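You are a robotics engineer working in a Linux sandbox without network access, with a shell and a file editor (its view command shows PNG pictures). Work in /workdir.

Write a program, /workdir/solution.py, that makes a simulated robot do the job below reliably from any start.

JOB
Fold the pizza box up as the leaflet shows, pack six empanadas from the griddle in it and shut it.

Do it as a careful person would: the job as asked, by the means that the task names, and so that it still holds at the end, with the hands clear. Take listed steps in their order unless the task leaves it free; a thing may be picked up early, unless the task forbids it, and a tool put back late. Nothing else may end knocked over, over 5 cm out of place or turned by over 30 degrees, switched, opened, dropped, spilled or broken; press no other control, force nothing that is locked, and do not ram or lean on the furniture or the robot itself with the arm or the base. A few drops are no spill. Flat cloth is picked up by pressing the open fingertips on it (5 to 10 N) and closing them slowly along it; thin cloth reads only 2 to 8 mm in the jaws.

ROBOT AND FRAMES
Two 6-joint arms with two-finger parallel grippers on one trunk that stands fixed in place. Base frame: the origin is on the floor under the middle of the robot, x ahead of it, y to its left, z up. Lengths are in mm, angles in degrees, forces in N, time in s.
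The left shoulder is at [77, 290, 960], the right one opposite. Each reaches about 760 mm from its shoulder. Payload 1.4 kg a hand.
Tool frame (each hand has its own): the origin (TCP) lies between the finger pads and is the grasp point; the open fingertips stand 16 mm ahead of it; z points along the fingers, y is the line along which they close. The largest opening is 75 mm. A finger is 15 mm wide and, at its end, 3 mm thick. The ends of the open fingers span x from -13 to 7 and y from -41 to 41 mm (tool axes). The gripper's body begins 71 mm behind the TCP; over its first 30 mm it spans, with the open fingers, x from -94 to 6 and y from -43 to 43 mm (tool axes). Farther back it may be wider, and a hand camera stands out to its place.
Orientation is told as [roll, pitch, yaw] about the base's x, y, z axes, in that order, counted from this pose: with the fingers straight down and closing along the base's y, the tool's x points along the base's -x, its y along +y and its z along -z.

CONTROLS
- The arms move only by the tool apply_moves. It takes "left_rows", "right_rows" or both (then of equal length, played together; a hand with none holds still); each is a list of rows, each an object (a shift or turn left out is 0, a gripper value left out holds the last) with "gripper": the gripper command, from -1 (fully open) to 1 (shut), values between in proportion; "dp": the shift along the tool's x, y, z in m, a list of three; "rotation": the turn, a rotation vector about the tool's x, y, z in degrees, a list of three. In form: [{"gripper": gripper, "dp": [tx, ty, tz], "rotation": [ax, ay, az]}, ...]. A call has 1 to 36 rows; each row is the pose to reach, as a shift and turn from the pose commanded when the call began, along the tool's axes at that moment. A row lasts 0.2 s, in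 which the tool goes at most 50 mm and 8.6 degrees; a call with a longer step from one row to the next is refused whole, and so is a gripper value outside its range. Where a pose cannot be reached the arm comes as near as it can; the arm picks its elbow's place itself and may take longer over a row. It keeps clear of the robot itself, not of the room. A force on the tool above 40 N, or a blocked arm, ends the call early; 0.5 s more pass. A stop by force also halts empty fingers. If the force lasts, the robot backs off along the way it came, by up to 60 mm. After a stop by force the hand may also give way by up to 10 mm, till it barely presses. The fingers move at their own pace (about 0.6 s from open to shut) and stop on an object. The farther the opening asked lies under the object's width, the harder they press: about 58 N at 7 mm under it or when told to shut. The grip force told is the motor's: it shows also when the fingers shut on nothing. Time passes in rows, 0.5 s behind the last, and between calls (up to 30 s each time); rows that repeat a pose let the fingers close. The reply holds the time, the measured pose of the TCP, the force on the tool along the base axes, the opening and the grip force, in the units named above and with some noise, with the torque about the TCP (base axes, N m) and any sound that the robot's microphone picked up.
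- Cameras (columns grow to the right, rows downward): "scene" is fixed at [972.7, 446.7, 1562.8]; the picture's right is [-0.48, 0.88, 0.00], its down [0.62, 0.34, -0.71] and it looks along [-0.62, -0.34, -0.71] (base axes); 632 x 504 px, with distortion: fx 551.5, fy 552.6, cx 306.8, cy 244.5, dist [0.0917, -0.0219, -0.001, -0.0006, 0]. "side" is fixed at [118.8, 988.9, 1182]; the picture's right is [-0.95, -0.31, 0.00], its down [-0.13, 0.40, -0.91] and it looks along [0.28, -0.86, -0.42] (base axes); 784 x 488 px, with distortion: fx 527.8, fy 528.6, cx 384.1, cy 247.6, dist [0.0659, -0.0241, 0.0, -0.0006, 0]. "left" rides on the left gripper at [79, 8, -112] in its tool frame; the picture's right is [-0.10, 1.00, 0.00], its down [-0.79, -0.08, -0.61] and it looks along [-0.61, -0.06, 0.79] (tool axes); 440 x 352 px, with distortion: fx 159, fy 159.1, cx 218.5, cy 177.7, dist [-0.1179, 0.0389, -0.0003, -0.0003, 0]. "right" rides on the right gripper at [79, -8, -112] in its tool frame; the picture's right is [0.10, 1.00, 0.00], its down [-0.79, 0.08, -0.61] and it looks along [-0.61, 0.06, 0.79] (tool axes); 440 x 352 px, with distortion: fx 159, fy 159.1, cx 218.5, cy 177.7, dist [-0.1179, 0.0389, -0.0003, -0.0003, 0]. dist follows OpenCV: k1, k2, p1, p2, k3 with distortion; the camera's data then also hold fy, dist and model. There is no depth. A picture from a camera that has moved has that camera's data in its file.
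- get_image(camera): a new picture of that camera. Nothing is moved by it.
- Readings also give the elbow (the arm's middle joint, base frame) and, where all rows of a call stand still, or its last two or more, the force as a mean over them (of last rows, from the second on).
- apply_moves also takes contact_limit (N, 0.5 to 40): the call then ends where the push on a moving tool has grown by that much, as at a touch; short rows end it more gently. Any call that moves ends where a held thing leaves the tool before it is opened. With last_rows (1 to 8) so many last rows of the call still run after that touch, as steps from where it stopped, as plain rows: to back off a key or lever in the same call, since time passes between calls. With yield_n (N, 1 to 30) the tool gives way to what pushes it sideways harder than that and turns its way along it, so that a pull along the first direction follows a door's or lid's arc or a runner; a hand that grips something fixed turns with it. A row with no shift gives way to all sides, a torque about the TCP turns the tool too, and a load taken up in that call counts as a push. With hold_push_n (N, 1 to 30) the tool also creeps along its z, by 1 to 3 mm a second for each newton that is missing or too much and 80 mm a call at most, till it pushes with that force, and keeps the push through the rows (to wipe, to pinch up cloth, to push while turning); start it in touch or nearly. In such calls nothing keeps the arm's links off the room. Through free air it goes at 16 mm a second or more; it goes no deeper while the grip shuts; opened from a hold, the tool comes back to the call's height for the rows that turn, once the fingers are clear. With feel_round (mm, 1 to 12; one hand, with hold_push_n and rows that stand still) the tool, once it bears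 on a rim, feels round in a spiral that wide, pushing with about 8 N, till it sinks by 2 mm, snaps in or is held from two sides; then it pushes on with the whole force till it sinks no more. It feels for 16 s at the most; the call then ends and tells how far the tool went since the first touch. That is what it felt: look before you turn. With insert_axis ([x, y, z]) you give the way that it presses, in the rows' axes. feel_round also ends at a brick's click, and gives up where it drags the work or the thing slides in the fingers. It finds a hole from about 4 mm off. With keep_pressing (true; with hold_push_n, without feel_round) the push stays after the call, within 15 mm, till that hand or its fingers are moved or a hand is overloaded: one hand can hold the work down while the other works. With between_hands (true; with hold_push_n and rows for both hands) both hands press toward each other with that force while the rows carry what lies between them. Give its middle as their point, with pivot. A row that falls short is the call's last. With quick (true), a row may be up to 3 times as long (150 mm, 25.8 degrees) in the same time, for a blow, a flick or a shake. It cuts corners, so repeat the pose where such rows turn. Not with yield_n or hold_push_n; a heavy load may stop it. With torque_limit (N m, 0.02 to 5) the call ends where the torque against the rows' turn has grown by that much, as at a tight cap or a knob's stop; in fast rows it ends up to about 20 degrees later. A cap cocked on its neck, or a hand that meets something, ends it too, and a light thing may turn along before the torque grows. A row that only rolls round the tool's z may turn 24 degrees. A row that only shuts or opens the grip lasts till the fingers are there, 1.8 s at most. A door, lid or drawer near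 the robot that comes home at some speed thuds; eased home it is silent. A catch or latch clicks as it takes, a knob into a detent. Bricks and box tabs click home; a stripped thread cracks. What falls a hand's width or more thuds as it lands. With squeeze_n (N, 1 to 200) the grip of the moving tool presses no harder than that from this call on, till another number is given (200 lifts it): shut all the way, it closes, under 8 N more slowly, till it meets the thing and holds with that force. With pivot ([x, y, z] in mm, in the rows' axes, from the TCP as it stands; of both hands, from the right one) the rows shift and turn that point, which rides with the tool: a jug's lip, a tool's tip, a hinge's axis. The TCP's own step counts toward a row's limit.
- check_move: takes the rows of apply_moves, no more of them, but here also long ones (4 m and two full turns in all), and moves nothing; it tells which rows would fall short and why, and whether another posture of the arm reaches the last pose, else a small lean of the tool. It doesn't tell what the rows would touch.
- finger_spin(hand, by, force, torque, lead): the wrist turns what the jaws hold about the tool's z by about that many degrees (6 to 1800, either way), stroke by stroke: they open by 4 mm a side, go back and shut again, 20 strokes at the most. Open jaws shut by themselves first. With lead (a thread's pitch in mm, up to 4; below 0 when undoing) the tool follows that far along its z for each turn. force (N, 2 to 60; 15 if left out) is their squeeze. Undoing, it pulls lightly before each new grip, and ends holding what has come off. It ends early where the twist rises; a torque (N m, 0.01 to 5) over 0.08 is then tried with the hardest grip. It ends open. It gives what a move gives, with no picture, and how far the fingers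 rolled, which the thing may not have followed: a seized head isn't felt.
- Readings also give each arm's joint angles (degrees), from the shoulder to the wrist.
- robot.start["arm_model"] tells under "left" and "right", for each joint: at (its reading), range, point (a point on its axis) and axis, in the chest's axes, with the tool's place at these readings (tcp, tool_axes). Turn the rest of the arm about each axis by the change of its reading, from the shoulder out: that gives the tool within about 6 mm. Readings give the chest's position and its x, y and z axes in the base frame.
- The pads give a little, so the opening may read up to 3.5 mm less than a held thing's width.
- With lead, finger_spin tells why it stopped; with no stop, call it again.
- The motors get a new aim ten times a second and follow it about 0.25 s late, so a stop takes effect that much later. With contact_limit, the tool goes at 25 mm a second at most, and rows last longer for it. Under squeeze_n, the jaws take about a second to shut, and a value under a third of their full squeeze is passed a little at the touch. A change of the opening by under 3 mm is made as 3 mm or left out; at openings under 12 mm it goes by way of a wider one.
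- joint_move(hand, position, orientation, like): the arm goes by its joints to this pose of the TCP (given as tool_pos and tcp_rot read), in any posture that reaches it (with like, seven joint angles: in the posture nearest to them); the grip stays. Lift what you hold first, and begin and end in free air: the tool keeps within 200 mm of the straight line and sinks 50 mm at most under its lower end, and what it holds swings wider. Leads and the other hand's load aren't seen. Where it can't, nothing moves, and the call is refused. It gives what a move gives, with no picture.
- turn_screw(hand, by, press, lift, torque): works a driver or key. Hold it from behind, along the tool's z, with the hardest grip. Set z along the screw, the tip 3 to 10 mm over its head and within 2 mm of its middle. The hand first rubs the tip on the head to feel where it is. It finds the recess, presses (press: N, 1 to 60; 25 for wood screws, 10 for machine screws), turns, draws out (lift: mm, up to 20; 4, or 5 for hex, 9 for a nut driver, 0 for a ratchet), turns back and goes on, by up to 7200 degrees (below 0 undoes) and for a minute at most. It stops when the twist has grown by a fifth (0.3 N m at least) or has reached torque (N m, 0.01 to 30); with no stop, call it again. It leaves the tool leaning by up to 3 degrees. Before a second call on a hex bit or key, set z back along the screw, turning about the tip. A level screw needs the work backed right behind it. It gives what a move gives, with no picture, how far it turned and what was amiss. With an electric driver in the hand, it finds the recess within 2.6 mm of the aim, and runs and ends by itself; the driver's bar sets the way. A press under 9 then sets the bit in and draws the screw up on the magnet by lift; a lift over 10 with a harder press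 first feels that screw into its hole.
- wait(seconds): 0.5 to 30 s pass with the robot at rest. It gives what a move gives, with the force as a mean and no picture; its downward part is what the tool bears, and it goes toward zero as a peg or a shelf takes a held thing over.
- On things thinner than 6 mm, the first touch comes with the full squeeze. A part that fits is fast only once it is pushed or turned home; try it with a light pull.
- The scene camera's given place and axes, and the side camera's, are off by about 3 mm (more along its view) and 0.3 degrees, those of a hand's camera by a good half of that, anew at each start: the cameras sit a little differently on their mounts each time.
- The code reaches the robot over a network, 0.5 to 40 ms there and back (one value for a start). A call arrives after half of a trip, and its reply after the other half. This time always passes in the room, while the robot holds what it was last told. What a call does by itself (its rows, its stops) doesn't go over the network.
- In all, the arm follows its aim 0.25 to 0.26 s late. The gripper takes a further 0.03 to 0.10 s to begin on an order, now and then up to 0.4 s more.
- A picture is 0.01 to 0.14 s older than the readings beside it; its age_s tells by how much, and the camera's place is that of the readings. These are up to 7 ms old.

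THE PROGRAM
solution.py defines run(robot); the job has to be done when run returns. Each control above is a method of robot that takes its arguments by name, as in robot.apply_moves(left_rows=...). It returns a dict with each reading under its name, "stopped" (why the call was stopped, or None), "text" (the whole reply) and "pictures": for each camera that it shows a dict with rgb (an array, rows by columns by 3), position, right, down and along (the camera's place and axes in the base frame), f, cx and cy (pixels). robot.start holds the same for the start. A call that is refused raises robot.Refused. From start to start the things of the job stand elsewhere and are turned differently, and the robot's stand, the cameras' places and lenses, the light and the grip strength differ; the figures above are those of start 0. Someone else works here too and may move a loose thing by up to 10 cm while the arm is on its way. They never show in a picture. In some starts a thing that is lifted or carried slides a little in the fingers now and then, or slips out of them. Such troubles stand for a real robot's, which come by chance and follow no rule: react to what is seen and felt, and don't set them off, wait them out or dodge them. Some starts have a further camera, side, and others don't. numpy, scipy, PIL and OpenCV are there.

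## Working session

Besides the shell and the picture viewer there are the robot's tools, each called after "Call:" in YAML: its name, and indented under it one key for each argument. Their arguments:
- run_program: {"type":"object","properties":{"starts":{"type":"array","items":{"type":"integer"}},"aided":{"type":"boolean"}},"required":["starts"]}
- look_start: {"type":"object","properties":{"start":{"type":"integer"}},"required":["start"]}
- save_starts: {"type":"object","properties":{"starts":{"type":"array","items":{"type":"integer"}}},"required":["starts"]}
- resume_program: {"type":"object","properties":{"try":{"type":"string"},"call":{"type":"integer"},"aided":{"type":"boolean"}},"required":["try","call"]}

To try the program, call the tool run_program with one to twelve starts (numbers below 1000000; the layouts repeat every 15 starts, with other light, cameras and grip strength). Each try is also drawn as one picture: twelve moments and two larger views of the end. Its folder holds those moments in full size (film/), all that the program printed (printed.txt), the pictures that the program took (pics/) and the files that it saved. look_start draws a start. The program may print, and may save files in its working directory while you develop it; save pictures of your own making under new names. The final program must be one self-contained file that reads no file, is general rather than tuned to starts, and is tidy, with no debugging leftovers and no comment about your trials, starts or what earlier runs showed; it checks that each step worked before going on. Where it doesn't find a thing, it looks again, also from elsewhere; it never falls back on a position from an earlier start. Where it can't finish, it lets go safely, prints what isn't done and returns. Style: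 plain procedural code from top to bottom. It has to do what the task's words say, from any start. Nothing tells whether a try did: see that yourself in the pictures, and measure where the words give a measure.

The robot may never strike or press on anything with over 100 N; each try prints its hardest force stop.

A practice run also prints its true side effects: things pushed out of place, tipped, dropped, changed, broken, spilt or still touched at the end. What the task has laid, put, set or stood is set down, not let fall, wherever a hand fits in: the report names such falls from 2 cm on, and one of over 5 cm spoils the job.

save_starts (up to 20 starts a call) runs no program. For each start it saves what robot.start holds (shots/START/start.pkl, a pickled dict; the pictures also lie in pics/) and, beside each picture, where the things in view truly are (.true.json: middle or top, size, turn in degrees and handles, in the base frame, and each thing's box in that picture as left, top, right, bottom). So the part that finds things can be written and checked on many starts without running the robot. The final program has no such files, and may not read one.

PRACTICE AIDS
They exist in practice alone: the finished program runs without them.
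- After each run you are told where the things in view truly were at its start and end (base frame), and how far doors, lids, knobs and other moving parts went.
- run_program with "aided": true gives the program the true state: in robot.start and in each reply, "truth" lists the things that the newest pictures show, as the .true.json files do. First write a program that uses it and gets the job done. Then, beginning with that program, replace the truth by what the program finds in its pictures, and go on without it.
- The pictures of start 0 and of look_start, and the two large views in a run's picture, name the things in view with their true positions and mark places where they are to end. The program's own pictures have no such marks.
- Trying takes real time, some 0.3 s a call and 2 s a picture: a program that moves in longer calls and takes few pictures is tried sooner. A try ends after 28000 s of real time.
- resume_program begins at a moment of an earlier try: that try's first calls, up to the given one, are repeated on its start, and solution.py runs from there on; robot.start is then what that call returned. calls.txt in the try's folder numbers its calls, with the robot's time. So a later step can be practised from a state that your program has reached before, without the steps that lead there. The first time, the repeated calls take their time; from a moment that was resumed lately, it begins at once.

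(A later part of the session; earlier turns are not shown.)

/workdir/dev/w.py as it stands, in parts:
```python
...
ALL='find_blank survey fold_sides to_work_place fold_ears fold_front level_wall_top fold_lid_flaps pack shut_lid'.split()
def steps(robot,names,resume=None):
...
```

```bash
cd /workdir && cat src/b_sight.py
```

```text
# ---------------------------------------------------------------- what is estimated
# One Kalman filter holds the box's pose, its creases' angles, the arms' errors and the errors of
# the cameras' mounts. Every picture of the box improves all of them.

def layout():
    """Each part's slice of the state, and the spread of all before anything is seen."""
    arm = [2] * 6 + [.1, .1, .8, .8] + [4] * 3 + [.5] * 3 + [1.3] * 3 + [.2] * 3
    parts = {'box': [8, 8, 8, 1.5], 'creases': [.2] * len(CREASES), 'left': arm, 'right': arm,
             'scene': [3] * 3 + [.3] * 3, 'side': [3] * 3 + [.3] * 3,
             'shake': [.6] * 3 + [.15] * 3 + [.3]}
    ends = np.cumsum([len(part) for part in parts.values()])
    slices = {name: slice(end - len(parts[name]), end) for name, end in zip(parts, ends)}
    return slices, np.concatenate(list(parts.values()))


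PART, SPREAD = layout()
CREASE = {name: PART['creases'].start + i for i, name in enumerate(CREASES)}
ROUGH_TABLE = 740


def angle(name):
    return S['x'][CREASE[name]]


def box_frame(x=None):
    x = S['x'] if x is None else x
    return x[:3], rz(x[3])


def to_box(p):
    c, R = box_frame()
    return (p - c) @ R


def believe(index, value, spread):
    """Forget what was known of these entries of the state and start from this."""
    index = np.arange(len(SPREAD))[index]
    S['x'][index] = value
    S['cov'][index, :] = S['cov'][:, index] = 0
    S['cov'][index, index] = np.square(spread)


def true_pose(hand, p, R, x=None):
    """Where the tool is when it reads p, R: from the joints' offsets, their sag and the arm's seat."""
    e = (S['x'] if x is None else x)[PART[hand]]
    q = inverse(hand, p, R)
    _, _, points, axes = links(hand, q)
    middles = np.vstack([(points[1:4] + points[2:5]) / 2, points[4] + 70 * R[:, 2]])
    weights = np.outer(vec(1.3, 1, .8, .9) * 9.81e-3, DOWN)
    loads = [np.cross(middles[k:] - points[k + 1], weights[k:]).sum(0) @ axes[k + 1] for k in range(4)]
    p, R = forward(hand, q + e[:6] + np.r_[0, loads * e[6:10], 0])
    seat = turned(e[13:16])
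    return seat @ (p - SHOULDER[hand]) + SHOULDER[hand] + e[10:13], seat @ R


def reading_for(hand, p, R):
    """What the tool must read to be truly at p, R."""
    a, A = p, R
    for _ in range(3):
        b, B = true_pose(hand, a, A)
        a, A = a + p - b, R @ B.T @ A
    return a, A


def read_pose(hand):
    reply = S['reply']
    R = Rotation.from_euler('xyz', reply[hand + '_tcp_rot'], degrees=True).as_matrix() @ FINGERS_DOWN
    return np.array(reply[hand + '_tool_pos'], float), R


def opening(hand):
    return S['reply'][hand + '_gripper_width']


def tip_of(hand, finger=0):
    """A fingertip (1 or -1), or the middle between both, in the box frame."""
    p, R = true_pose(hand, *read_pose(hand))
    return to_box(p + R @ [0, finger * opening(hand) / 2, TIP])


def panel_frames(x):
    """For each panel, the turn and shift that take it from the flat blank to where it is."""
    c, R = box_frame(x)
    frames = {'base': (R, c + UP * CARD / 2)}
    for name in CREASES:
        parent, point, axis, _ = PANELS[name]
        fold, p = turned(vec(*axis, 0) * x[CREASE[name]]), vec(*point, 0)
        R, t = frames[parent]
        frames[name] = (R @ fold, t + R @ (p - fold @ p))
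    return frames


# ---------------------------------------------------------------- pictures

def shot_of(name, picture):
    """A picture, with how white and how brown its pixels are and where the own hand hides the view."""
    rgb = picture['rgb'].astype(np.float32)
    shot = dict(name=name, picture=picture, rgb=rgb, white=rgb[..., 2] - .4 * rgb[..., 0],
                brown=1 - (rgb[..., 2] + 8) / (rgb[..., 0] + 8), clear=np.ones(rgb.shape[:2], np.float32))
    u, _, vt = np.linalg.svd(np.c_[picture['right'], picture['down'], picture['along']])
    shot['told'] = (np.array(picture['position'], float), u @ vt)
    if name in HANDS:
        p, R = shot['tool'] = read_pose(name)
        w = opening(name) / 2
        outline = [(x, s * y, z) for s in (-1, 1) for x, y, z in
                   ((10, w + 7, 20), (-10, w + 7, 20), (10, w + 32, -55), (10, 50, -60), (10, 60, -100), (0, 45, -140))]
        pixels, _ = project(shot, shot['told'], p + np.array(outline) @ R.T)
        cv2.fillConvexPoly(shot['clear'], cv2.convexHull(np.clip(pixels, -999, 999).astype(np.int32)), 0)
    shot['clear'][:3] = shot['clear'][-3:] = shot['clear'][:, :3] = shot['clear'][:, -3:] = 0
    return shot


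def snap(name):
    return shot_of(name, S['robot'].get_image(camera=name)['pictures'][name])


def camera_of(shot, x):
    """The camera's true place and axes."""
    name, (c, A) = shot['name'], shot['told']
    e = x[PART[name]][-6:]
    if name in HANDS:
        (p0, R0), (p, R) = shot['tool'], true_pose(name, *shot['tool'], x)
        c, A = p + R @ (R0.T @ (c - p0) + e[:3]), R @ turned(e[3:]) @ R0.T @ A
    else:
        c, A = c + e[:3], turned(e[3:]) @ A
    shake = x[PART['shake']]
    return c + shake[:3], turned(shake[3:6]) @ A


def project(shot, camera, points):
    """Pixels of these points, and which of them lie before the lens."""
    picture = shot['picture']
    d = (points - camera[0]) @ camera[1]
    depth = np.maximum(d[..., 2], 1)
    x, y = d[..., 0] / depth, d[..., 1] / depth
    ahead = x * x + y * y < 4.8
    r2 = np.minimum(x * x + y * y, 4.8)
    k1, k2, p1, p2, k3 = picture.get('dist', [0] * 5)
    k = 1 + r2 * (k1 + r2 * (k2 + r2 * k3))
    column = picture['f'] * (x * k + 2 * p1 * x * y + p2 * (r2 + 2 * x * x)) + picture['cx']
    row = picture.get('fy', picture['f']) * (y * k + p1 * (r2 + 2 * y * y) + 2 * p2 * x * y) + picture['cy']
    return np.stack([column, row], -1), ahead & (d[..., 2] > 1)


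def lookup(image, pixels):
    grid = np.clip(pixels, -9, 9999).astype(np.float32)
    if grid.size == 0:
        return np.zeros(grid.shape[:-1])
    if grid.ndim == 2:
        return cv2.remap(image, grid[None], None, cv2.INTER_LINEAR)[0]
    return cv2.remap(image, grid, None, cv2.INTER_LINEAR)


def cast(frames, eye, rays):
    """How far each ray gets, whether it ends on white card, and on which panel and plane."""
    reach, white, struck = np.full(len(rays), 1e9), np.zeros(len(rays), bool), np.full((len(rays), 2), -1)
    for index, name in enumerate(NAMES):
        (R, t), (planes, whites, _) = frames[name], SLABS[name]
        normals = planes[:, :3] @ R.T
        slope = rays @ normals.T
        way = (planes[:, 3] - normals @ (eye - t)) / np.where(abs(slope) < 1e-9, 1e-9, slope)
        entries = np.where(slope < 0, way, -1e9)
        plane, entry = entries.argmax(1), entries.max(1)
        hit = (entry < np.where(slope < 0, 1e9, way).min(1)) & (entry > 0) & (entry < reach)
        reach[hit], white[hit] = entry[hit], whites[plane[hit]]
        struck[hit, 0], struck[hit, 1] = index, plane[hit]
    return reach, white, struck


def outline_in(shot, x, panels, camera=None):
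    """Rim points where the picture should show white card beside a cut edge or the table."""
    camera, frames = camera or camera_of(shot, x), panel_frames(x)
    crease = RIM[:, 7].astype(int)
    bent = (crease == 0) | (x[PART['creases']][crease - 1] > 25)
    rim = RIM[bent & np.isin(RIM[:, 6], [NAMES.index(name) for name in panels])]
    panel = rim[:, 6].astype(int)
    R, t = (np.array([frames[name][k] for name in NAMES])[panel] for k in (0, 1))
    points, along = np.einsum('nij,nj->ni', R, rim[:, :3]) + t, np.einsum('nij,nj->ni', R, rim[:, 3:6])
    pixels, ahead = project(shot, camera, points)
    keep = ahead & (lookup(shot['clear'], pixels) > .9)
    rim, panel, points, along, pixels = rim[keep], panel[keep], points[keep], along[keep], pixels[keep]
    distance = np.linalg.norm(points - camera[0], axis=1)
    ray = unit(points - camera[0])
    across = unit(np.cross(along, ray))
    beside = across * .8 / shot['picture']['f']
    reach, white, struck = cast(frames, camera[0], np.vstack([ray, ray + beside, ray - beside]))
    n = len(points)
    plus, minus = white[n:2 * n], white[2 * n:]
    face = np.where(plus[:, None], struck[n:2 * n], struck[2 * n:])
    far_rim = (face[:, 0] == panel) & (face[:, 1] == (rim[:, 2] > 0))
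    keep = (reach[:n] > distance - 1.5) & (plus != minus) & ~far_rim & (abs((ray * along).sum(1)) < .96)
    across = np.where(plus[:, None], -across, across)
    tangent = unit(project(shot, camera, points + along)[0] - pixels)
    normal = np.c_[-tangent[:, 1], tangent[:, 0]]
    normal *= np.sign(((project(shot, camera, points + across)[0] - pixels) * normal).sum(1))[:, None]
    return dict(points=points[keep], along=along[keep], across=across[keep], pixels=pixels[keep],
                normal=normal[keep], panel=panel[keep])


def edges_near(shot, seen, span):
    """For each point: the offset of the best step from white to brown within span, and its height."""
    offsets = np.arange(-span - 3, span + 3.01, .5)
    grid = seen['pixels'][:, None] + seen['normal'][:, None] * offsets[:, None]
    white, brown, clear = (lookup(shot[key], grid) for key in ('white', 'brown', 'clear'))
    step = white[:, 4:-8] - white[:, 8:-4]
    browner = np.maximum(brown[:, 8:-4], brown[:, 11:-1]) - brown[:, 1:-11]
    score = np.where((browner > .07) & (clear[:, 6:-6] > .9), step, 0) * (1 - .4 * (offsets[6:-6] / span) ** 2)
    k = np.clip(score.argmax(1), 1, step.shape[1] - 2)
    rows = np.arange(len(k))
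    before, peak, after = step[rows, k - 1], step[rows, k], step[rows, k + 1]
    fine = np.clip(.5 * (before - after) / np.minimum(before - 2 * peak + after, -1e-6), -1, 1)
    found = (score[rows, k] > 0) & (peak >= before) & (peak >= after)
    return offsets[6:-6][k] + .5 * fine, np.where(found, peak, 0)


def sensitivity(shot, x, seen):
    """How far each point moves along its normal in the picture for each entry of the state."""
    camera, frames, points = camera_of(shot, x), panel_frames(x), seen['points']
    g = np.stack([((project(shot, camera, points + d)[0] - seen['pixels']) * seen['normal']).sum(1)
                  for d in np.eye(3) * .1], 1) / .1
    H = np.zeros((len(points), len(x)))
    H[:, :3], H[:, 3] = g, np.radians((g * np.cross(UP, points - x[:3])).sum(1))
    for name in CREASES:
        (R, t), (_, point, axis, _) = frames[name], PANELS[name]
        moved = np.isin(seen['panel'], [NAMES.index(n) for n in carried_by(name)])
        swing = np.cross(R @ vec(*axis, 0), points - t - R @ vec(*point, 0))
        H[:, CREASE[name]] = moved * np.radians((g * swing).sum(1))
    by_camera = -np.c_[g, np.radians(np.cross(points - camera[0], g))]
    for i in range(PART[shot['name']].start, PART[shot['name']].stop):
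        c, A = camera_of(shot, x + .01 * np.eye(len(x))[i])
        H[:, i] = by_camera @ np.r_[c - camera[0], turn_of(A @ camera[1].T)] / .01
    H[:, PART['shake']] = np.c_[by_camera, np.ones(len(points))]
    return H


def fit(shot, panels=NAMES):
    """Improve the state by one picture. Returns how many rim points were found, and of how many."""
    believe(PART['shake'], 0, SPREAD[PART['shake']])
    prior, information = S['x'].copy(), np.linalg.inv(S['cov'])
    x, cov, span = prior, S['cov'], None
    for settled in range(-6, 2):
        seen = outline_in(shot, x, panels)
        if len(seen['points']) < 8:
            return 0, 0
        H = sensitivity(shot, x, seen)
        if span is None:
            span = np.clip(2.5 * np.percentile(np.sqrt(((H @ cov) * H).sum(1)), 80), 3, 26).round()
        offset, height = edges_near(shot, seen, span)
        weight, change, scale = (height > 10) / .8 ** 2, np.zeros(len(x)), max(.6, span / 6)
        miss = offset + .3 - x[-1]
        for softer in (3, 2, 1, 1):
            W = weight / (1 + ((miss - H @ change) / (softer * scale)) ** 2) / max(1, scale) ** 2
            cov = np.linalg.inv(information + H.T @ (W[:, None] * H))
            change = cov @ (H.T @ (W * miss) - information @ (x - prior))
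        x = x + change
        found = (height > 10) & (abs(miss - H @ change) < 1.2)
        if span == 3 and abs(H @ change).max() < 1:
            break
        span = max(3, round(span * .6))
    hidden = ~found & (lookup(shot['rgb'][..., 0], seen['pixels'] - 3 * seen['normal']) < 55)
    found, of = int(found.sum()), int((~hidden).sum())
    if found >= .4 * of:
        S['x'], S['cov'] = x, cov
    believe(PART['shake'], 0, SPREAD[PART['shake']])
    return found, of


# ---------------------------------------------------------------- the table from above

CELL, MAP_CORNER, MAP_SIZE = 2.5, vec(40, -620), (380, 560)
GRID = np.stack(np.meshgrid(*(MAP_CORNER[k] + CELL * np.arange(MAP_SIZE[k]) for k in (0, 1)), indexing='ij'), -1)


def from_above(shot, key, height, grid=GRID):
    """A picture's layer laid on the level plane at this height over the table, and where it shows that."""
    points = np.dstack([grid, np.full(grid.shape[:2], S['x'][2] + height)])
    pixels, ahead = project(shot, camera_of(shot, S['x']), points)
    return lookup(shot[key], pixels), ahead & (lookup(shot['clear'], pixels) > .9)


def on_map(image, points):
    cells = np.rint((points[..., :2] - MAP_CORNER) / CELL).astype(int)
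    return image[np.clip(cells[..., 0], 0, MAP_SIZE[0] - 1), np.clip(cells[..., 1], 0, MAP_SIZE[1] - 1)]


def search_pose(shots, panels, reach, swing, step):
    """Try the box all over this range of places and turns, and believe the best."""
    x = S['x']
    line = np.arange(-reach, reach + .1, step)
    shifts = np.stack(np.meshgrid(line, line), -1).reshape(-1, 1, 2).astype(np.float32)
    turns = np.arange(-swing, swing + .1, step / 4)
    score = np.zeros((len(turns), len(shifts)))
    for shot in shots:
        white, shown = from_above(shot, 'white', CARD)
        white = cv2.GaussianBlur(np.clip(white, 0, 70), None, .5 * step / CELL)
        white[~shown] = np.nan
        eye = camera_of(shot, x)[0]
        seen = outline_in(shot, x, panels)
        level = np.flatnonzero(abs(seen['along'][:, 2]) < .3)
        level = level[::1 + len(level) // 110]
        if len(level) == 0:
            continue
        points, out = seen['points'][level], np.cross(UP, seen['along'][level])
        out *= np.sign(((project(shot, (eye, camera_of(shot, x)[1]), points + out)[0] - seen['pixels'][level])
                        * seen['normal'][level]).sum(1))[:, None]
        parallax = ((eye[2] - x[2] - CARD) / np.maximum(eye[2] - points[:, 2], 20))[:, None]
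        for i, turn in enumerate(turns):
            centred = (points - x[:3]) @ rz(turn).T + x[:3] - eye
            spots = eye[:2] + (centred[:, :2] + shifts) * parallax
            aside = step * (out @ rz(turn).T)[:, :2]
            drop = on_map(white, spots - aside) - on_map(white, spots + aside)
            score[i] += np.nansum(np.clip(drop, -20, 40) - 6, 1)
    score -= 40 * (np.linalg.norm(shifts[:, 0], axis=1) / reach + abs(turns)[:, None] / swing)
    i, k = np.unravel_index(score.argmax(), score.shape)
    believe([0, 1, 3], np.r_[x[:2] + shifts[k, 0], x[3] + turns[i]], [step * .6, step * .6, step / 6])


def search_crease(shots, name, low, high, panels):
    """Try a crease at every angle of this range, and believe the best."""
    x, cameras = S['x'].copy(), [camera_of(shot, S['x']) for shot in shots]
    angles, scores = np.arange(low, high + .1, 2.5), []
    for a in angles:
        x[CREASE[name]], score = a, 0
        for shot, camera in zip(shots, cameras):
            seen = outline_in(shot, x, panels, camera)
            if len(seen['points']):
                offset, height = edges_near(shot, seen, 3)
                score += (np.clip(height / 25, 0, 1) * np.exp(-(offset / 2) ** 2) - .3).sum()
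        scores.append(score)
    believe(CREASE[name], angles[np.argmax(scores)], 3)
    return max(scores)
```

```bash
cd /workdir && cat src/d_survey.py
```

```text
# ---------------------------------------------------------------- looking

def note_clear_table(shot):
    """Count for each spot of the table how often it was seen, and how often as bare wood."""
    (brown, shown), red = from_above(shot, 'brown', 0), from_above(shot, 'rgb', 0)[0][..., 0]
    eye = camera_of(shot, S['x'])[0]
    shown &= np.linalg.norm(GRID - eye[:2], axis=-1) < 1.5 * (eye[2] - S['x'][2])
    wood = shown & (brown > .36)
    if wood.any():  # the griddle is darker; so is the floor close by, but that is as brown as the table
        wood &= (red > .68 * np.median(red[wood])) | (brown > np.median(brown[wood]) - .1) & (GRID[..., 0] < 470)
    card = np.zeros(MAP_SIZE, np.uint8)
    for name, (R, t) in panel_frames(S['x']).items():
        corners = np.c_[PANELS[name][3], np.zeros(len(PANELS[name][3]))] @ R.T + t
        cv2.fillConvexPoly(card, np.rint((corners[:, 1::-1] - MAP_CORNER[::-1]) / CELL).astype(np.int32), 1)
    S['seen'] += shown
    S['bare'] += wood | shown & (cv2.dilate(card, np.ones((5, 5))) > 0)


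def find_blank():
    """Search the first pictures for the flat blank, and look again if they don't show it."""
    shots = [shot_of(name, picture) for name, picture in S['reply']['pictures'].items()]
    S['fixed'] = [shot['name'] for shot in shots if shot['name'] not in HANDS]
    for attempt in range(3):
        fixed = [shot for shot in shots if shot['name'] in S['fixed']]
        believe(slice(0, 4), (420, 150, ROUGH_TABLE, 0), SPREAD[:4])
        search_pose(fixed + shots[-1:] * (attempt > 0), NAMES, 240, 90, 12)
        search_pose(fixed, NAMES, 16, 5, 4)
        found, of = np.sum([fit(shot) for shot in fixed], 0)
        if found > max(120, .45 * of):
            for shot in shots:
                if shot['name'] in HANDS:
                    fit(shot)
                note_clear_table(shot)
            S['near edge'] = outline_on_table()[:, 0].min()
            return
        travel('left', in_room((300, 200 + 150 * attempt, ROUGH_TABLE + 280), ori(), 75))
        shots = [snap(name) for name in S['fixed'] + ['left']]
    raise Trouble('the flat box was not found')


def outline_on_table():
    frames, panel = panel_frames(S['x']), RIM[::6, 6].astype(int)
    return np.array([frames[NAMES[k]][0] @ p + frames[NAMES[k]][1] for k, p in zip(panel, RIM[::6, :3])])


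def recognise(shots, loose, reach):
    """Find the box within reach of where it is believed, and each loose crease within its range."""
    x, cov = S['x'].copy(), S['cov'].copy()
    for name in CREASES:
        cov[CREASE[name], CREASE[name]] += 4 ** 2 if angle(name) > 4 and name not in S['locked'] else .2 ** 2
    S['cov'] = cov.copy()
    panels = [name for name in NAMES if name not in S['unsure']]
    firm = [name for name in panels if not any(name in carried_by(crease) for crease in loose)]
    if reach > 50:
        search_pose(shots, firm, reach, 36, 10)
    search_pose(shots, firm, min(reach, 50), min(reach, 50) / 4, 4)
    for shot in shots:
        fit(shot, firm)
    for name, (low, high) in loose.items():
        later = list(loose)[list(loose).index(name) + 1:]
        search_crease(shots, name, low, high,
                      [n for n in carried_by(name) if not any(n in carried_by(crease) for crease in later)])
    guess, index = S['x'], [0, 1, 3] + [CREASE[name] for name in loose]
    S['x'], S['cov'] = x.copy(), cov.copy()
    believe(index, guess[index], [3, 3, 1] + [3] * len(loose))
    found, of = np.sum([fit(shot, panels) for shot in shots], 0)
    if found > (max(90, .54 * of) if reach > 50 else max(45, .68 * of)):
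        return True
    S['x'], S['cov'] = x, cov
    return False


def look(hand, views, loose={}, reach=30):
    """Look at the box from these places. If it is not where it was, look from higher up and search."""
    shots = []
    for view in views:
        if reaches(hand, view):
            travel(hand, view)
            shots.append(snap(hand))
    if shots and recognise(shots, loose, reach):
        return
    for attempt in range(2):
        p, R = read_pose(hand)
        above = in_room((min(p[0], 400), p[1], max(p[2], S['x'][2] + 170 + 40 * attempt)), R)
        travel_if_free(hand, above)
        shots = shots[-2:] + [snap(name) for name in [hand] + S['fixed']]
        if recognise(shots[-1 - len(S['fixed']):], loose, 130) or recognise(shots, loose, 130):
            return
    raise Trouble('the box was lost from sight')


def view_of(target, R, w=None):
    """A place from which the hand's camera has this point in the middle of its free view."""
    return at(np.array(target) + R @ vec(-15, 0, -75), R, w)


def calibrate(hand, views):
    """Look at the box from many postures, so that the arm's errors become known."""
    good = 0
    for view in views:
        if reaches(hand, view):
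            travel(hand, view)
            shot = snap(hand)
            found, of = fit(shot)
            if found < .5 * of:
                look(hand, [view])
            elif hand == 'left':
                note_clear_table(shot)
            good += found > max(40, .6 * of)
    if good < 4:
        raise Trouble('the %s hand does not see the box well' % hand)


def views_over_blank():
    c, B = box_frame()
    for v, z, heading, roll, pitch in (
            (0, 150, 0, 0, 0), (-120, 100, 0, 0, -20), (-60, 100, -55, 0, -20), (-130, 110, -90, 0, 0),
            (40, 100, -90, 25, -5), (100, 100, -90, -25, 0), (260, 90, -80, 0, -5), (330, 110, -30, 0, -25),
            (350, 100, 0, 35, -20), (270, 100, 0, -35, -15), (330, 110, 60, 0, 0), (130, 100, 55, 0, -15),
            (130, 90, 0, 0, 0)):
        p = c + B @ vec(0, v, z)
        yield in_room((np.clip(p[0] + 40 * cos(heading) - 20, 330, 430), p[1], p[2]), ori(heading, roll, pitch), 75)


def views_from_front():
    for tip, R in (((0, -200, 160), ori(0, 0, -15)), ((-40, -160, 120), ori(-30, 0, -15)),
                   ((20, -140, 110), ori(0, 40, -28)), ((20, -120, 120), ori(0, 0, -30)),
                   ((0, -100, 120), ori(50, 0, -35)), ((-50, -130, 110), ori(90, 15, -20)),
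                   ((-40, -170, 130), ori(90, -15, 0)), ((0, -260, 110), ori(20, -10, -10)),
                   ((90, -280, 110), ori(0, 15, -30)), ((-20, -300, 110), ori(10, 25, 0))):
        yield at(tip, R, 75)


def map_space():
    """How far each spot of the table is from the leaflet and the griddle. Close by, the robot hides the table."""
    away = GRID[..., 0] > np.where(abs(GRID[..., 1] - 200) < 200, 470, 320)
    taken = cv2.morphologyEx((away & (S['bare'] < .3 * S['seen'])).astype(np.uint8), cv2.MORPH_OPEN, np.ones((3, 3)))
    taken = cv2.morphologyEx(taken, cv2.MORPH_CLOSE, np.ones((27, 27)))
    S['space'] = CELL * (cv2.distanceTransform(1 - taken, cv2.DIST_L2, 5) - cv2.distanceTransform(taken, cv2.DIST_L2, 5))


def survey():
    """Learn the left arm's errors and where the table is clear."""
    park('right')
    calibrate('left', views_over_blank())
    map_space()
```

```bash
cd /workdir && cat src/e_flaps.py src/g_wings.py
```

```text
# ---------------------------------------------------------------- sliding the box about

def back_off():
    """After a stop: let go with both hands, rise and keep away from the trunk."""
    for hand in HANDS:
        for _ in range(3):
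            take_aim(hand, *read_pose(hand))
            p, R = S['aim'][hand]
            ask = min(75, opening(hand) + 25) if opening(hand) > 1 else None
            risen = np.maximum(p, (-np.inf, -np.inf, S['x'][2] + 110))
            try:
                play({hand: [(p, R, ask)] * 3 + [(risen, R, ask), (np.maximum(risen, (260, -np.inf, 0)), R, ask)]}, step=15)
                break
            except Trouble:
                continue


NEAREST_WORK = 215  # nearer than this the hand meets the trunk


def best_place(ideal, spread, zone):
    """The pose nearest the ideal at which the box, and the hands' zone beside it, are clear of other things."""
    points = np.vstack([to_box(outline_on_table())[:, :2], zone])
    poses = ideal + np.stack(np.meshgrid(np.arange(-70, 41, 3), np.arange(-160, 65, 8), np.arange(-8, 49, 2)), -1).reshape(-1, 3)
    c, s = cos(poses[:, 2:]), sin(poses[:, 2:])
    spots = np.stack([poses[:, :1] + c * points[:, 0] - s * points[:, 1],
                      poses[:, 1:2] + s * points[:, 0] + c * points[:, 1]], -1)
    space = np.minimum(on_map(S['space'], spots).min(1), spots[:, -len(zone):, 0].min(1) - NEAREST_WORK)
    crowded = (np.maximum(0, 10 - space) / 2) ** 2 + (5 * np.maximum(0, 4 - space)) ** 2
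    return poses[((((poses - ideal) / spread) ** 2).sum(1) + crowded).argmin()]


OVER_TRAY = [at((0, 60, 110), ori(-90), 40), at((0, 150, 115), ori(-90), 40)]


def shove(goal):
    """Take the box by the handier side wall and slide it to the goal."""
    shift, turn, R = to_box(vec(*goal[:2], S['x'][2])), rz(goal[2] - S['x'][3]), ori(-90)

    def awkward(P):
        ends = [at(tip + z * UP, axes) for tip, axes in ((P, R), (shift + turn @ P, turn @ R)) for z in (0, 75)]
        return abs(max(S['x'][0], goal[0]) + P[0] - 420) + 200 * (not reaches('left', *ends, spare=0))

    P = min((vec(side * HALF, 60, 28) for side in standing_sides()), key=awkward)
    Q, A = shift + turn @ P, turn @ R
    travel('left', at(P + 70 * UP, R, 56), squeeze_n=30)
    move('left', at(P, R, 56), *[at(P, R, 3, ask=0)] * 5, step=20)
    if not in_jaws('left'):
        raise Trouble('the side wall is not in the jaws')
    move('left', *[at(Q, A, 3, ask=0)] * 3, *[at(Q, A, 40)] * 3, at(Q + 75 * UP, A, 40), step=15, turn=3)
    S['x'][[0, 1, 3]] = goal


def drag(goal):
    """Press the open fingers on the flat blank and draw it some way toward the goal. It does not turn."""
    shift = to_box(vec(*goal[:2], S['x'][2]))
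    shift *= min(1, 90 / np.linalg.norm(shift))
    P = vec(0, 70, 3) + np.clip(to_box(vec(380, 250, S['x'][2])) - (0, 70, 0), (-60, -90, 0), (60, 90, 0))
    R, pull = ori(-S['x'][3]), 3.5 * unit(shift)
    travel('left', at(P + 70 * UP, R, 75))
    move('left', *landing(at(P, R, 75, push=5 * DOWN)), at(P, R, 75, push=9 * DOWN))
    move('left', at(P, R, 75, push=9 * DOWN + pull), at(P + shift, R, 75, push=9 * DOWN + pull), step=8)
    Q = vec(*tip_of('left')[:2], 3)
    move('left', at(Q, R, 75, push=9 * DOWN), at(Q, R, 75), at(Q + 90 * UP, R, 75), step=15)
    S['x'][:2] += (box_frame()[1] @ (Q - P))[:2]


def standing_sides():
    return [side for side in SIDES if angle(SIDES[side]['name']) > 55]


def bring_to(goal, slack=(10, 12, 3)):
    """Slide the box until it lies at the goal."""
    for attempt in range(8):
        allowed = np.array(slack if standing_sides() else (20, 40, 180)) * max(1, attempt / 3)
        if (abs(S['x'][[0, 1, 3]] - goal) <= allowed).all():
            return
        try:
            if standing_sides():
                shove(goal)
            else:
                drag(goal)
        except Trouble:
            back_off()
        look('left', OVER_TRAY, reach=45)
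    raise Trouble('the box could not be slid to its place')


# ---------------------------------------------------------------- folding flaps up with the left hand

def flap(name, hinge, heading, length, view):
    """A flap, the spot of its crease where it is worked, and a place from which its corners show."""
    return dict(name=name, hinge=vec(*hinge, 0), out=rz(heading) @ vec(0, 1, 0), heading=heading,
                length=length, outer=-1 if heading > 0 else 1, view=vec(*view, 95))


SIDES = {1: flap('right side', (HALF, 40), -90, 51.8, (-10, 150)),
         -1: flap('left side', (-HALF, 60), 90, 51.8, (10, 150))}
WINGS = {1: flap('right lid wing', (97.1, 255), -90, 44, (-15, 185)),
         -1: flap('left lid wing', (-97.1, 255), 90, 44, (15, 185))}
LID_FLAP = flap('lid flap', (0, 346), 0, 44.3, (35, 230))


def spot(f, out, z):
    return f['hinge'] + out * f['out'] + z * UP


def on_flap(f, fold, r):
    """The point of the flap's outer face that is r from the crease, at this fold."""
    return spot(f, r * cos(fold) + 1.5 * sin(fold), 1.5 + r * sin(fold) - 1.5 * cos(fold))


def rolled(f, roll):
    """Tool axes for the jaws across the crease, the hand leaning inward by roll."""
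    return ori(f['heading'], roll) @ rz(90 - 90 * f['outer'])


def most_roll(f, wanted):
    for roll in range(int(wanted), 0, -2):
        if reaches('left', at(on_flap(f, 90 + roll, 20), rolled(f, roll), 3, f['outer']), spare=3):
            return roll
    return 0


def crack(f, effort):
    """Pinch the flat flap between its edge and the panel behind its crease, and lever it up a little.
    A stiff crease takes more effort: a harder pinch, and time to yield."""
    inner, out, length, fold = -f['outer'], f['out'], f['length'], angle(f['name'])
    down = (18 + 3 * effort) * DOWN
    edge = length * cos(fold)
    w = edge + 15
    level = -atan(3, w)
    P, R = spot(f, -8, 3), rolled(f, level)
    travel('left', at(P + 67 * UP, rolled(f, 0), w, inner), squeeze_n=14 + 2 * effort)
    move('left', *landing(at(P, R, w, inner, push=3 * DOWN, other=3 * DOWN)))
    P = tip_of('left', inner)
    move('left', at(P, R, w, inner, push=10 * DOWN, other=3 * DOWN - out),
         at(P, R, w, inner, push=down, other=3 * DOWN - 2 * out),
         *[at(P, R, w - 7, inner, ask=0, push=down, other=3 * DOWN - 3 * out)] * 3)
    P, behind, ways = tip_of('left', inner), opening('left') - edge, []
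    for t in np.linspace(0, 39, 8)[1:] if effort == 0 else np.r_[4, 8, np.linspace(12, 26, 24), 29, 32, 36]:
        x, z = behind + length * cos(max(t, fold)), length * sin(t)
        R = rolled(f, level + atan(z, x))
        ways.append(at(P, R, np.hypot(x, z), inner, ask=0, push=down, other=-3 * out))
    move('left', *ways, turn=8.5)
    P = tip_of('left', inner)
    move('left', at(P, R, 75, inner, push=5 * DOWN), at(P - 8 * out + 6 * UP, rolled(f, 15), 75, inner),
         at(P - 8 * out + 67 * UP, rolled(f, 0), 75, inner), turn=8)


def raise_flap(f, goal, roll, seconds):
    """Shut the jaws on the lifted flap, which stands it up, slide the box to the goal and roll the flap inward."""
    outer, length, fold = f['outer'], f['length'], angle(f['name'])
    depth = min(26, length * sin(fold) - 1)

    def gripping(t):
        w = (depth * cos(t) + 3) / sin(t)
        return on_flap(f, t, length) - depth * UP, rolled(f, 0), w, outer, w - 3 if t < 89 else 0

    P, R, w = gripping(fold)[:3]
    low, P, w = P[2] < 4, P + 8 * f['out'], min(75, w + 18)
    travel('left', at((*P[:2], 70), R, w, outer), squeeze_n=45)
    R = rolled(f, -2.3 * low)
    move('left', *landing(at(P, R, w, outer, push=low * 3 * DOWN)))
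    ways = [at(*gripping(t), push=(5 if low else 2) * DOWN)
            for t in atan(depth, np.linspace(depth * cos(fold) / sin(fold), 0, 13))]
    heights = [way['tip'][2] for way in ways[:1] * 2 * int(low) + ways + ways[-1:] * 2]
    move('left', *[dict(way, tip=vec(*way['tip'][:2], z)) for way, z in zip(ways + ways[-1:] * 2, heights)])
    r = length - depth
    if opening('left') > 1.2:
        S['x'][:2] += (box_frame()[1] @ f['out'])[:2] * ((tip_of('left') - f['hinge']) @ f['out'])
        shift = np.array(goal) - S['x'][[0, 1, 3]]
        S['x'][[0, 1, 3]] += np.clip(shift, (-20, -20, -2), (20, 20, 2)) if depth < 16 else shift
        move('left', at(on_flap(f, 90, r), rolled(f, 0), 3, outer, 0, 2 * DOWN), step=12, turn=3)
    ways = [at(on_flap(f, 90 + a, r), rolled(f, a), 3, outer, 0, 3 * DOWN) for a in np.linspace(0, most_roll(f, roll), 9)]
    if roll:
        move('left', *ways[1:], turn=8)
    if seconds:
        dwell(seconds)
    if roll:
        move('left', *ways[-2::-1], turn=8)
    move('left', *[at(spot(f, x, z), rolled(f, 0), 60) for x, z in ((10, r), (12, r), (20, 75))], step=20)


def squeeze(f, top):
    """Stand the inner fingertip on the panel and let the outer finger fold the flap far over."""
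    inner, length, fold = -f['outer'], f['length'], angle(f['name'])
    P, most = spot(f, -min(50, 69 - length * cos(fold)), 3), min(32, most_roll(f, 36) - 4)
    R, ways = rolled(f, 5), []
    travel('left', at(P + 67 * UP, R, 75, inner), squeeze_n=14)
    move('left', *landing(at(P, R, 75, inner, push=6 * DOWN)), at(P, R, 75, inner, push=14 * DOWN))
    for t in np.linspace(fold, top, 16):
        pad, edge = (on_flap(f, t, r) - P for r in (35, length))
        roll = min(atan(pad[2], pad @ f['out']), most, max(0, t - 45) * .7)
        across = f['out'] * cos(roll) + UP * sin(roll)
        force = (UP * cos(t) - f['out'] * sin(t)) * 5 * min(1, (t - fold) / 30)
        ways.append(at(P, rolled(f, roll), min(75, max(pad @ across, edge @ across)), inner,
                       push=14 * DOWN - force * [1, 1, 0], other=force))
    move('left', *ways, turn=8.5)
    dwell(6)
    R = rolled(f, 20)
    move('left', *[dict(way, push=10 * DOWN, other=0 * UP) for way in ways[-2:4:-2]],
         at(P, R, 75, inner, push=10 * DOWN), at(P, R, 75, inner), at(P + 75 * UP, rolled(f, 10), 75, inner), turn=8.5)


def likely_folds(name, most):
    return {name: (0, most if name in S['worked'] else 10)}


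def look_at_flap(f):
    aslant = [at(f['view'] - (0, nearer, 0), rolled(f, roll), 75) for nearer in (0, 100) for roll in (20, 12, 4, -4)]
    aslant = [view for view in aslant if reaches('left', view)]
    look('left', aslant[:1] + [at(spot(f, 5, 75), rolled(f, 0), 75)], likely_folds(f['name'], 110), 45)
    return angle(f['name'])


def workable(f):
    """Whether the left hand reaches this flap where the box lies, with room beyond its edge."""
    edge = S['x'][:3] + box_frame()[1] @ spot(f, f['length'] + 10, 0)
    return (edge[0] > NEAREST_WORK and S['x'][0] > max(285, S['near edge'] + 80) and on_map(S['space'], edge) > 12
            and reaches('left', at(spot(f, f['length'] + 8, 0), rolled(f, 0), 75, f['outer']), spare=20)
            and reaches('left', at(spot(f, -8, 3), rolled(f, 31), 55, -f['outer']), spare=12))


def place_for_flap(f):
    """A pose of the box at which this flap is within easy reach, on the table and in the clear."""
    zone = [spot(f, f['length'] + 15, 0)[:2] + (0, v) for v in (-40, 0, 40)]
    y = 207 if f['hinge'][1] < HALF else 75
    if f['out'][0] > -.5:
        return best_place(vec(385, y, 4), vec(20, 20, 4), zone + [zone[1] + (-5, 85)])
    return best_place(vec(max(415, S['near edge'] + 118), y, 0), vec(10, 25, 3), zone)


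def fold_flap(f, enough, roll, top):
    """Work a flap up till it stays at this angle at least."""
    squeezes = moves = cracks = 0
    for attempt in range(24):
        fold = look_at_flap(f)
        if fold >= enough - 1.5 * squeezes:
            return
        S['worked'].add(f['name'])
        try:
            if not workable(f) and moves <= attempt / 3:
                moves += 1
                bring_to(place_for_flap(f))
            elif fold < max(9, 16 - cracks):
                cracks += 1
                crack(f, (cracks - 1) % 4 if fold < 4 else 0)
            elif fold < 28:
                raise_flap(f, place_for_flap(f), 0, 0)
            elif fold < 62:
                raise_flap(f, place_for_flap(f), roll, 7)
            else:
                squeeze(f, top)
                squeezes += 1
        except Trouble:
            back_off()
    raise Trouble('the %s does not stay up' % f['name'])


def fold_sides():
    first = 1 if workable(SIDES[1]) or not workable(SIDES[-1]) else -1
    for side in (first, -first):
        if side != first:
            bring_to(place_for_flap(SIDES[side]), (15, 40, 6))
        fold_flap(SIDES[side], 76 - 2 * side, 48, 160)


# ---------------------------------------------------------------- the lid's flaps

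def fold_lid_flaps():
    """Stand the wings upright. The front flap is left springy, so that it will clamp the shut lid."""
    look('left', OVER_TRAY)
    for f, enough in ((WINGS[1], 91.5), (WINGS[-1], 88.5)):
        bring_to(place_for_flap(f), (15, 25, 6))
        fold_flap(f, enough, 55, 165)
    fold_flap(LID_FLAP, 52, 13, 110)
```

```bash
cd /workdir && cp main.py dev/good_133.py && rm -rf dev/src_133 && cp -r src dev/src_133 && cat > solution.py <<'E'
import sys; sys.path.insert(0,'/workdir/dev')
from w import *
D["emps"]=1
def run(robot): steps(robot,ALL)
E
```

```text
(no output)
```

Call:
run_program:
  starts: [79,94,76,78,81,82,85,87,88,89,92,95]
  aided: true

```text
start 79: the program ran to its end; ended at 1294 s after 726 calls; force stops 0; side effects: none; picture: runs/133_start79/film.png
truly, at the start (base frame, mm): pizza box middle [331.0, 161.0, 741.0], turned 59.0 degrees; empanada middle [583.0, -19.0, 757.0], turned 69.0 degrees; pizza box inside top [330.0, 162.0, 743.0], turned 59.0 degrees; empanada middle [551.0, -117.0, 757.0], turned 76.0 degrees; empanada middle [625.0, -141.0, 757.0], turned 67.0 degrees; empanada middle [657.0, -44.0, 757.0], turned 78.0 degrees; empanada middle [689.0, 54.0, 757.0], turned 70.0 degrees; empanada middle [615.0, 78.0, 757.0], turned 77.0 degrees; pizza box back wall middle [223.0, 227.0, 741.0], turned to -0.0 degrees (shut 90.0, open 0.0); pizza box left side middle [265.0, 52.0, 741.0], turned to 0.0 degrees (shut 90.0, open 0.0); pizza box left front ear middle [374.0, -14.0, 741.0], turned to -0.0 degrees (shut 90.0, open 0.0); pizza box left back ear middle [157.0, 119.0, 741.0], turned to 0.0 degrees (shut 90.0, open 0.0); pizza box right side middle [398.0, 269.0, 741.0],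 turned to 0.0 degrees (shut 90.0, open 0.0); pizza box front wall middle [440.0, 95.0, 741.0], turned to -0.0 degrees (shut 90.0, open 0.0); pizza box right back ear middle [290.0, 335.0, 741.0], turned to 0.0 degrees (shut 90.0, open 0.0); pizza box wall top middle [465.0, 79.0, 741.0], turned to -0.0 degrees (shut 90.0, open 0.0)
truly, at the end (base frame, mm): pizza box middle [385.0, 72.0, 741.0], turned 4.0 degrees; empanada middle [341.0, 18.0, 756.0], turned 8.0 degrees; pizza box inside top [385.0, 73.0, 743.0], turned 4.0 degrees; empanada middle [340.0, 67.0, 756.0], turned 8.0 degrees; empanada middle [334.0, 122.0, 756.0], turned 7.0 degrees; empanada middle [430.0, 24.0, 756.0], turned 10.0 degrees; empanada middle [426.0, 75.0, 756.0], turned 8.0 degrees; empanada middle [422.0, 127.0, 756.0], turned 7.0 degrees; kitchen scale tare button middle [515.0, -565.0, 839.0], slid to -0.0 (shut 0.0, open 2.0); pizza box leaflet middle [573.0, 490.0, 873.0], turned -45.0 degrees; pizza box left back ear middle [306.0, 165.0, 767.0], turned to 89.6 degrees (shut 90.0, open 0.0); pizza box back wall middle [379.0, 173.0, 767.0], turned to 90.0 degrees (shut 90.0, open 0.0); pizza box right back ear middle [452.0, 174.0, 767.0], turned to 89.6 degrees (shut 90.0, open 0.0); kitchen scale middle [615.0, -587.0, 829.0], turned -135.0 degrees; pizza box lid middle [385.0, 77.0, 789.0], turned to 91.9 degrees (shut 90.0, open 0.0); pizza box left lid wing middle [289.0, 68.0, 769.0], turned to 92.8 degrees (shut 90.0, open 0.0)
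truly, parts that move: pizza box back wall turns from 90 (shut) to 0 (open) degrees: -0 at the start, -28.4 to 90.6 on the way, 90 at the end; pizza box left side turns from 90 (shut) to 0 (open) degrees: 0 at the start, 0 to 136.7 on the way, 89.4 at the end; pizza box left front ear turns from 90 (shut) to 0 (open) degrees: -0 at the start, -3.4 to 155.3 on the way, 89.6 at the end; pizza box left back ear turns from 90 (shut) to 0 (open) degrees: 0 at the start, -3.4 to 163.4 on the way, 89.6 at the end; pizza box right side turns from 90 (shut) to 0 (open) degrees: 0 at the start, 0 to 135.9 on the way, 89.4 at the end; pizza box front wall turns from 90 (shut) to 0 (open) degrees: -0 at the start, -0.1 to 90.6 on the way, 89.4 at the end; pizza box right back ear turns from 90 (shut) to 0 (open) degrees: 0 at the start, -2.2 to 166.4 on the way, 89.6 at the end; pizza box wall top turns from 90 (shut) to 0 (open) degrees: -0 at the start, -0 to 89.9 on the way, 89.8 at the end

start 94: the program ran to its end; ended at 1269 s after 695 calls; force stops 0; side effects: none; picture: runs/133_start94/film.png
truly, at the start (base frame, mm): pizza box middle [331.0, 161.0, 741.0], turned 59.0 degrees; empanada middle [583.0, -19.0, 757.0], turned 69.0 degrees; pizza box inside top [330.0, 162.0, 743.0], turned 59.0 degrees; empanada middle [551.0, -117.0, 757.0], turned 76.0 degrees; empanada middle [625.0, -141.0, 757.0], turned 67.0 degrees; empanada middle [657.0, -44.0, 757.0], turned 78.0 degrees; empanada middle [689.0, 54.0, 757.0], turned 70.0 degrees; empanada middle [615.0, 78.0, 757.0], turned 77.0 degrees; pizza box back wall middle [223.0, 227.0, 741.0], turned to -0.0 degrees (shut 90.0, open 0.0); pizza box left front ear middle [374.0, -14.0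, 741.0], turned to -0.0 degrees (shut 90.0, open 0.0); pizza box left side middle [265.0, 52.0, 741.0], turned to 0.0 degrees (shut 90.0, open 0.0); pizza box left back ear middle [157.0, 119.0, 741.0], turned to 0.0 degrees (shut 90.0, open 0.0); pizza box right side middle [398.0, 269.0, 741.0], turned to 0.0 degrees (shut 90.0, open 0.0); pizza box front wall middle [440.0, 95.0, 741.0], turned to -0.0 degrees (shut 90.0, open 0.0); pizza box right back ear middle [290.0, 335.0, 741.0], turned to 0.0 degrees (shut 90.0, open 0.0); pizza box wall top middle [465.0, 79.0, 741.0], turned to -0.0 degrees (shut 90.0, open 0.0)
truly, at the end (base frame, mm): pizza box middle [386.0, 71.0, 741.0], turned 4.0 degrees; empanada middle [345.0, 17.0, 756.0], turned 9.0 degrees; pizza box inside top [386.0, 73.0, 743.0], turned 4.0 degrees; empanada middle [341.0, 66.0, 756.0], turned 8.0 degrees; empanada middle [334.0, 120.0, 756.0], turned 7.0 degrees; empanada middle [434.0, 24.0, 756.0], turned 6.0 degrees; empanada middle [428.0, 75.0, 756.0], turned 8.0 degrees; empanada middle [425.0, 128.0, 756.0], turned 7.0 degrees; kitchen scale tare button middle [515.0, -565.0, 839.0], slid to -0.0 (shut 0.0, open 2.0); pizza box leaflet middle [572.0, 489.0, 873.0], turned -45.0 degrees; pizza box left back ear middle [305.0, 163.0, 767.0], turned to 89.6 degrees (shut 90.0, open 0.0); pizza box back wall middle [378.0, 172.0, 767.0], turned to 89.9 degrees (shut 90.0, open 0.0); pizza box right back ear middle [451.0, 175.0, 767.0], turned to 90.0 degrees (shut 90.0, open 0.0); kitchen scale middle [615.0, -587.0, 829.0], turned -135.0 degrees; pizza box lid middle [386.0, 76.0, 789.0], turned to 92.1 degrees (shut 90.0, open 0.0); pizza box left lid wing middle [290.0, 66.0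, 769.0], turned to 91.0 degrees (shut 90.0, open 0.0)
truly, parts that move: pizza box back wall turns from 90 (shut) to 0 (open) degrees: -0 at the start, -27.2 to 90.6 on the way, 89.9 at the end; pizza box left front ear turns from 90 (shut) to 0 (open) degrees: -0 at the start, -2.8 to 154.2 on the way, 89.6 at the end; pizza box left side turns from 90 (shut) to 0 (open) degrees: 0 at the start, 0 to 136.3 on the way, 89.4 at the end; pizza box left back ear turns from 90 (shut) to 0 (open) degrees: 0 at the start, -2.8 to 163.6 on the way, 89.6 at the end; pizza box right side turns from 90 (shut) to 0 (open) degrees: 0 at the start, 0 to 136.4 on the way, 89.5 at the end; pizza box front wall turns from 90 (shut) to 0 (open) degrees: -0 at the start, -0.1 to 90.6 on the way, 89.4 at the end; pizza box right back ear turns from 90 (shut) to 0 (open) degrees: 0 at the start, -3 to 167.1 on the way, 90 at the end; pizza box wall top turns from 90 (shut) to 0 (open) degrees: -0 at the start, -0 to 92 on the way, 91.9 at the end

start 76: the program ran to its end; ended at 1183 s after 658 calls; force stops 0; side effects: none; picture: runs/133_start76/film.png
truly, at the start (base frame, mm): pizza box middle [460.0, 87.0, 741.0], turned 2.0 degrees; empanada middle [479.0, -252.0, 757.0], turned -151.0 degrees; pizza box inside top [460.0, 88.0, 743.0], turned 2.0 degrees; empanada middle [510.0, -324.0, 757.0], turned -160.0 degrees; empanada middle [384.0, -292.0, 757.0], turned -159.0 degrees; empanada middle [415.0, -364.0, 757.0], turned -152.0 degrees; empanada middle [574.0, -211.0, 757.0], turned -162.0 degrees; empanada middle [605.0, -283.0, 757.0], turned -153.0 degrees; pizza box left front ear middle [336.0, -44.0, 741.0], turned to -0.0 degrees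 (shut 90.0, open 0.0); pizza box left side middle [333.0, 83.0, 741.0], turned to 0.0 degrees (shut 90.0, open 0.0); pizza box front wall middle [463.0, -40.0, 741.0], turned to -0.0 degrees (shut 90.0, open 0.0); pizza box wall top middle [464.0, -69.0, 741.0], turned to -0.0 degrees (shut 90.0, open 0.0); pizza box inner wall middle [465.0, -98.0, 741.0], turned to 0.0 degrees (shut 90.0, open 0.0); pizza box left back ear middle [329.0, 210.0, 741.0], turned to 0.0 degrees (shut 90.0, open 0.0); griddle middle [494.0, -286.0, 745.0], turned 113.0 degrees; pizza box back wall middle [456.0, 214.0, 741.0], turned to -0.0 degrees (shut 90.0, open 0.0)
truly, at the end (base frame, mm): pizza box middle [383.0, 57.0, 741.0], turned 3.0 degrees; empanada middle [335.0, 5.0, 756.0], turned -178.0 degrees; pizza box inside top [383.0, 58.0, 743.0], turned 3.0 degrees; empanada middle [328.0, 52.0, 756.0], turned -179.0 degrees; empanada middle [329.0, 104.0, 756.0], turned -178.0 degrees; empanada middle [421.0, 10.0, 756.0], turned -179.0 degrees; empanada middle [424.0, 57.0, 756.0], turned -176.0 degrees; empanada middle [418.0, 109.0, 756.0], turned -178.0 degrees; sponge middle [310.0, -640.0, 836.0], turned 0.0 degrees; kitchen scale tare button middle [15.0, -614.0, 839.0], slid to -0.0 (shut 0.0, open 2.0); kitchen scale middle [70.0, -700.0, 829.0], turned 180.0 degrees; pastry ball middle [310.0, -770.0, 836.0], turned 83.0 degrees; pastry ball middle [380.0, -770.0, 836.0], turned 41.0 degrees; griddle middle [494.0, -285.0, 745.0], turned 113.0 degrees; pizza box left back ear middle [305.0, 151.0, 767.0], turned to 89.5 degrees (shut 90.0, open 0.0); pizza box back wall middle [378.0, 159.0, 767.0], turned to 87.8 degrees (shut 90.0, open 0.0)
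truly, parts that move: pizza box left front ear turns from 90 (shut) to 0 (open) degrees: -0 at the start, -2.9 to 154.8 on the way, 89.6 at the end; pizza box left side turns from 90 (shut) to 0 (open) degrees: 0 at the start, 0 to 136.5 on the way, 89.6 at the end; pizza box front wall turns from 90 (shut) to 0 (open) degrees: -0 at the start, -0 to 90.5 on the way, 89.5 at the end; pizza box wall top turns from 90 (shut) to 0 (open) degrees: -0 at the start, -0 to 91.2 on the way, 91.1 at the end; pizza box inner wall turns from 90 (shut) to 0 (open) degrees: 0 at the start, 0 to 115.8 on the way, 89.3 at the end; pizza box left back ear turns from 90 (shut) to 0 (open) degrees: 0 at the start, -3 to 167.7 on the way, 89.5 at the end; pizza box back wall turns from 90 (shut) to 0 (open) degrees: -0 at the start, -3 to 90.6 on the way, 87.8 at the end; kitchen scale tare button slides from 0 (shut) to 2 (open) mm: -0 at the start, -0 to -0 on the way, -0 at the end

start 78: the program ran to its end; ended at 1182 s after 660 calls; force stops 1, the hardest at 40 N; side effects: none; picture: runs/133_start78/film.png
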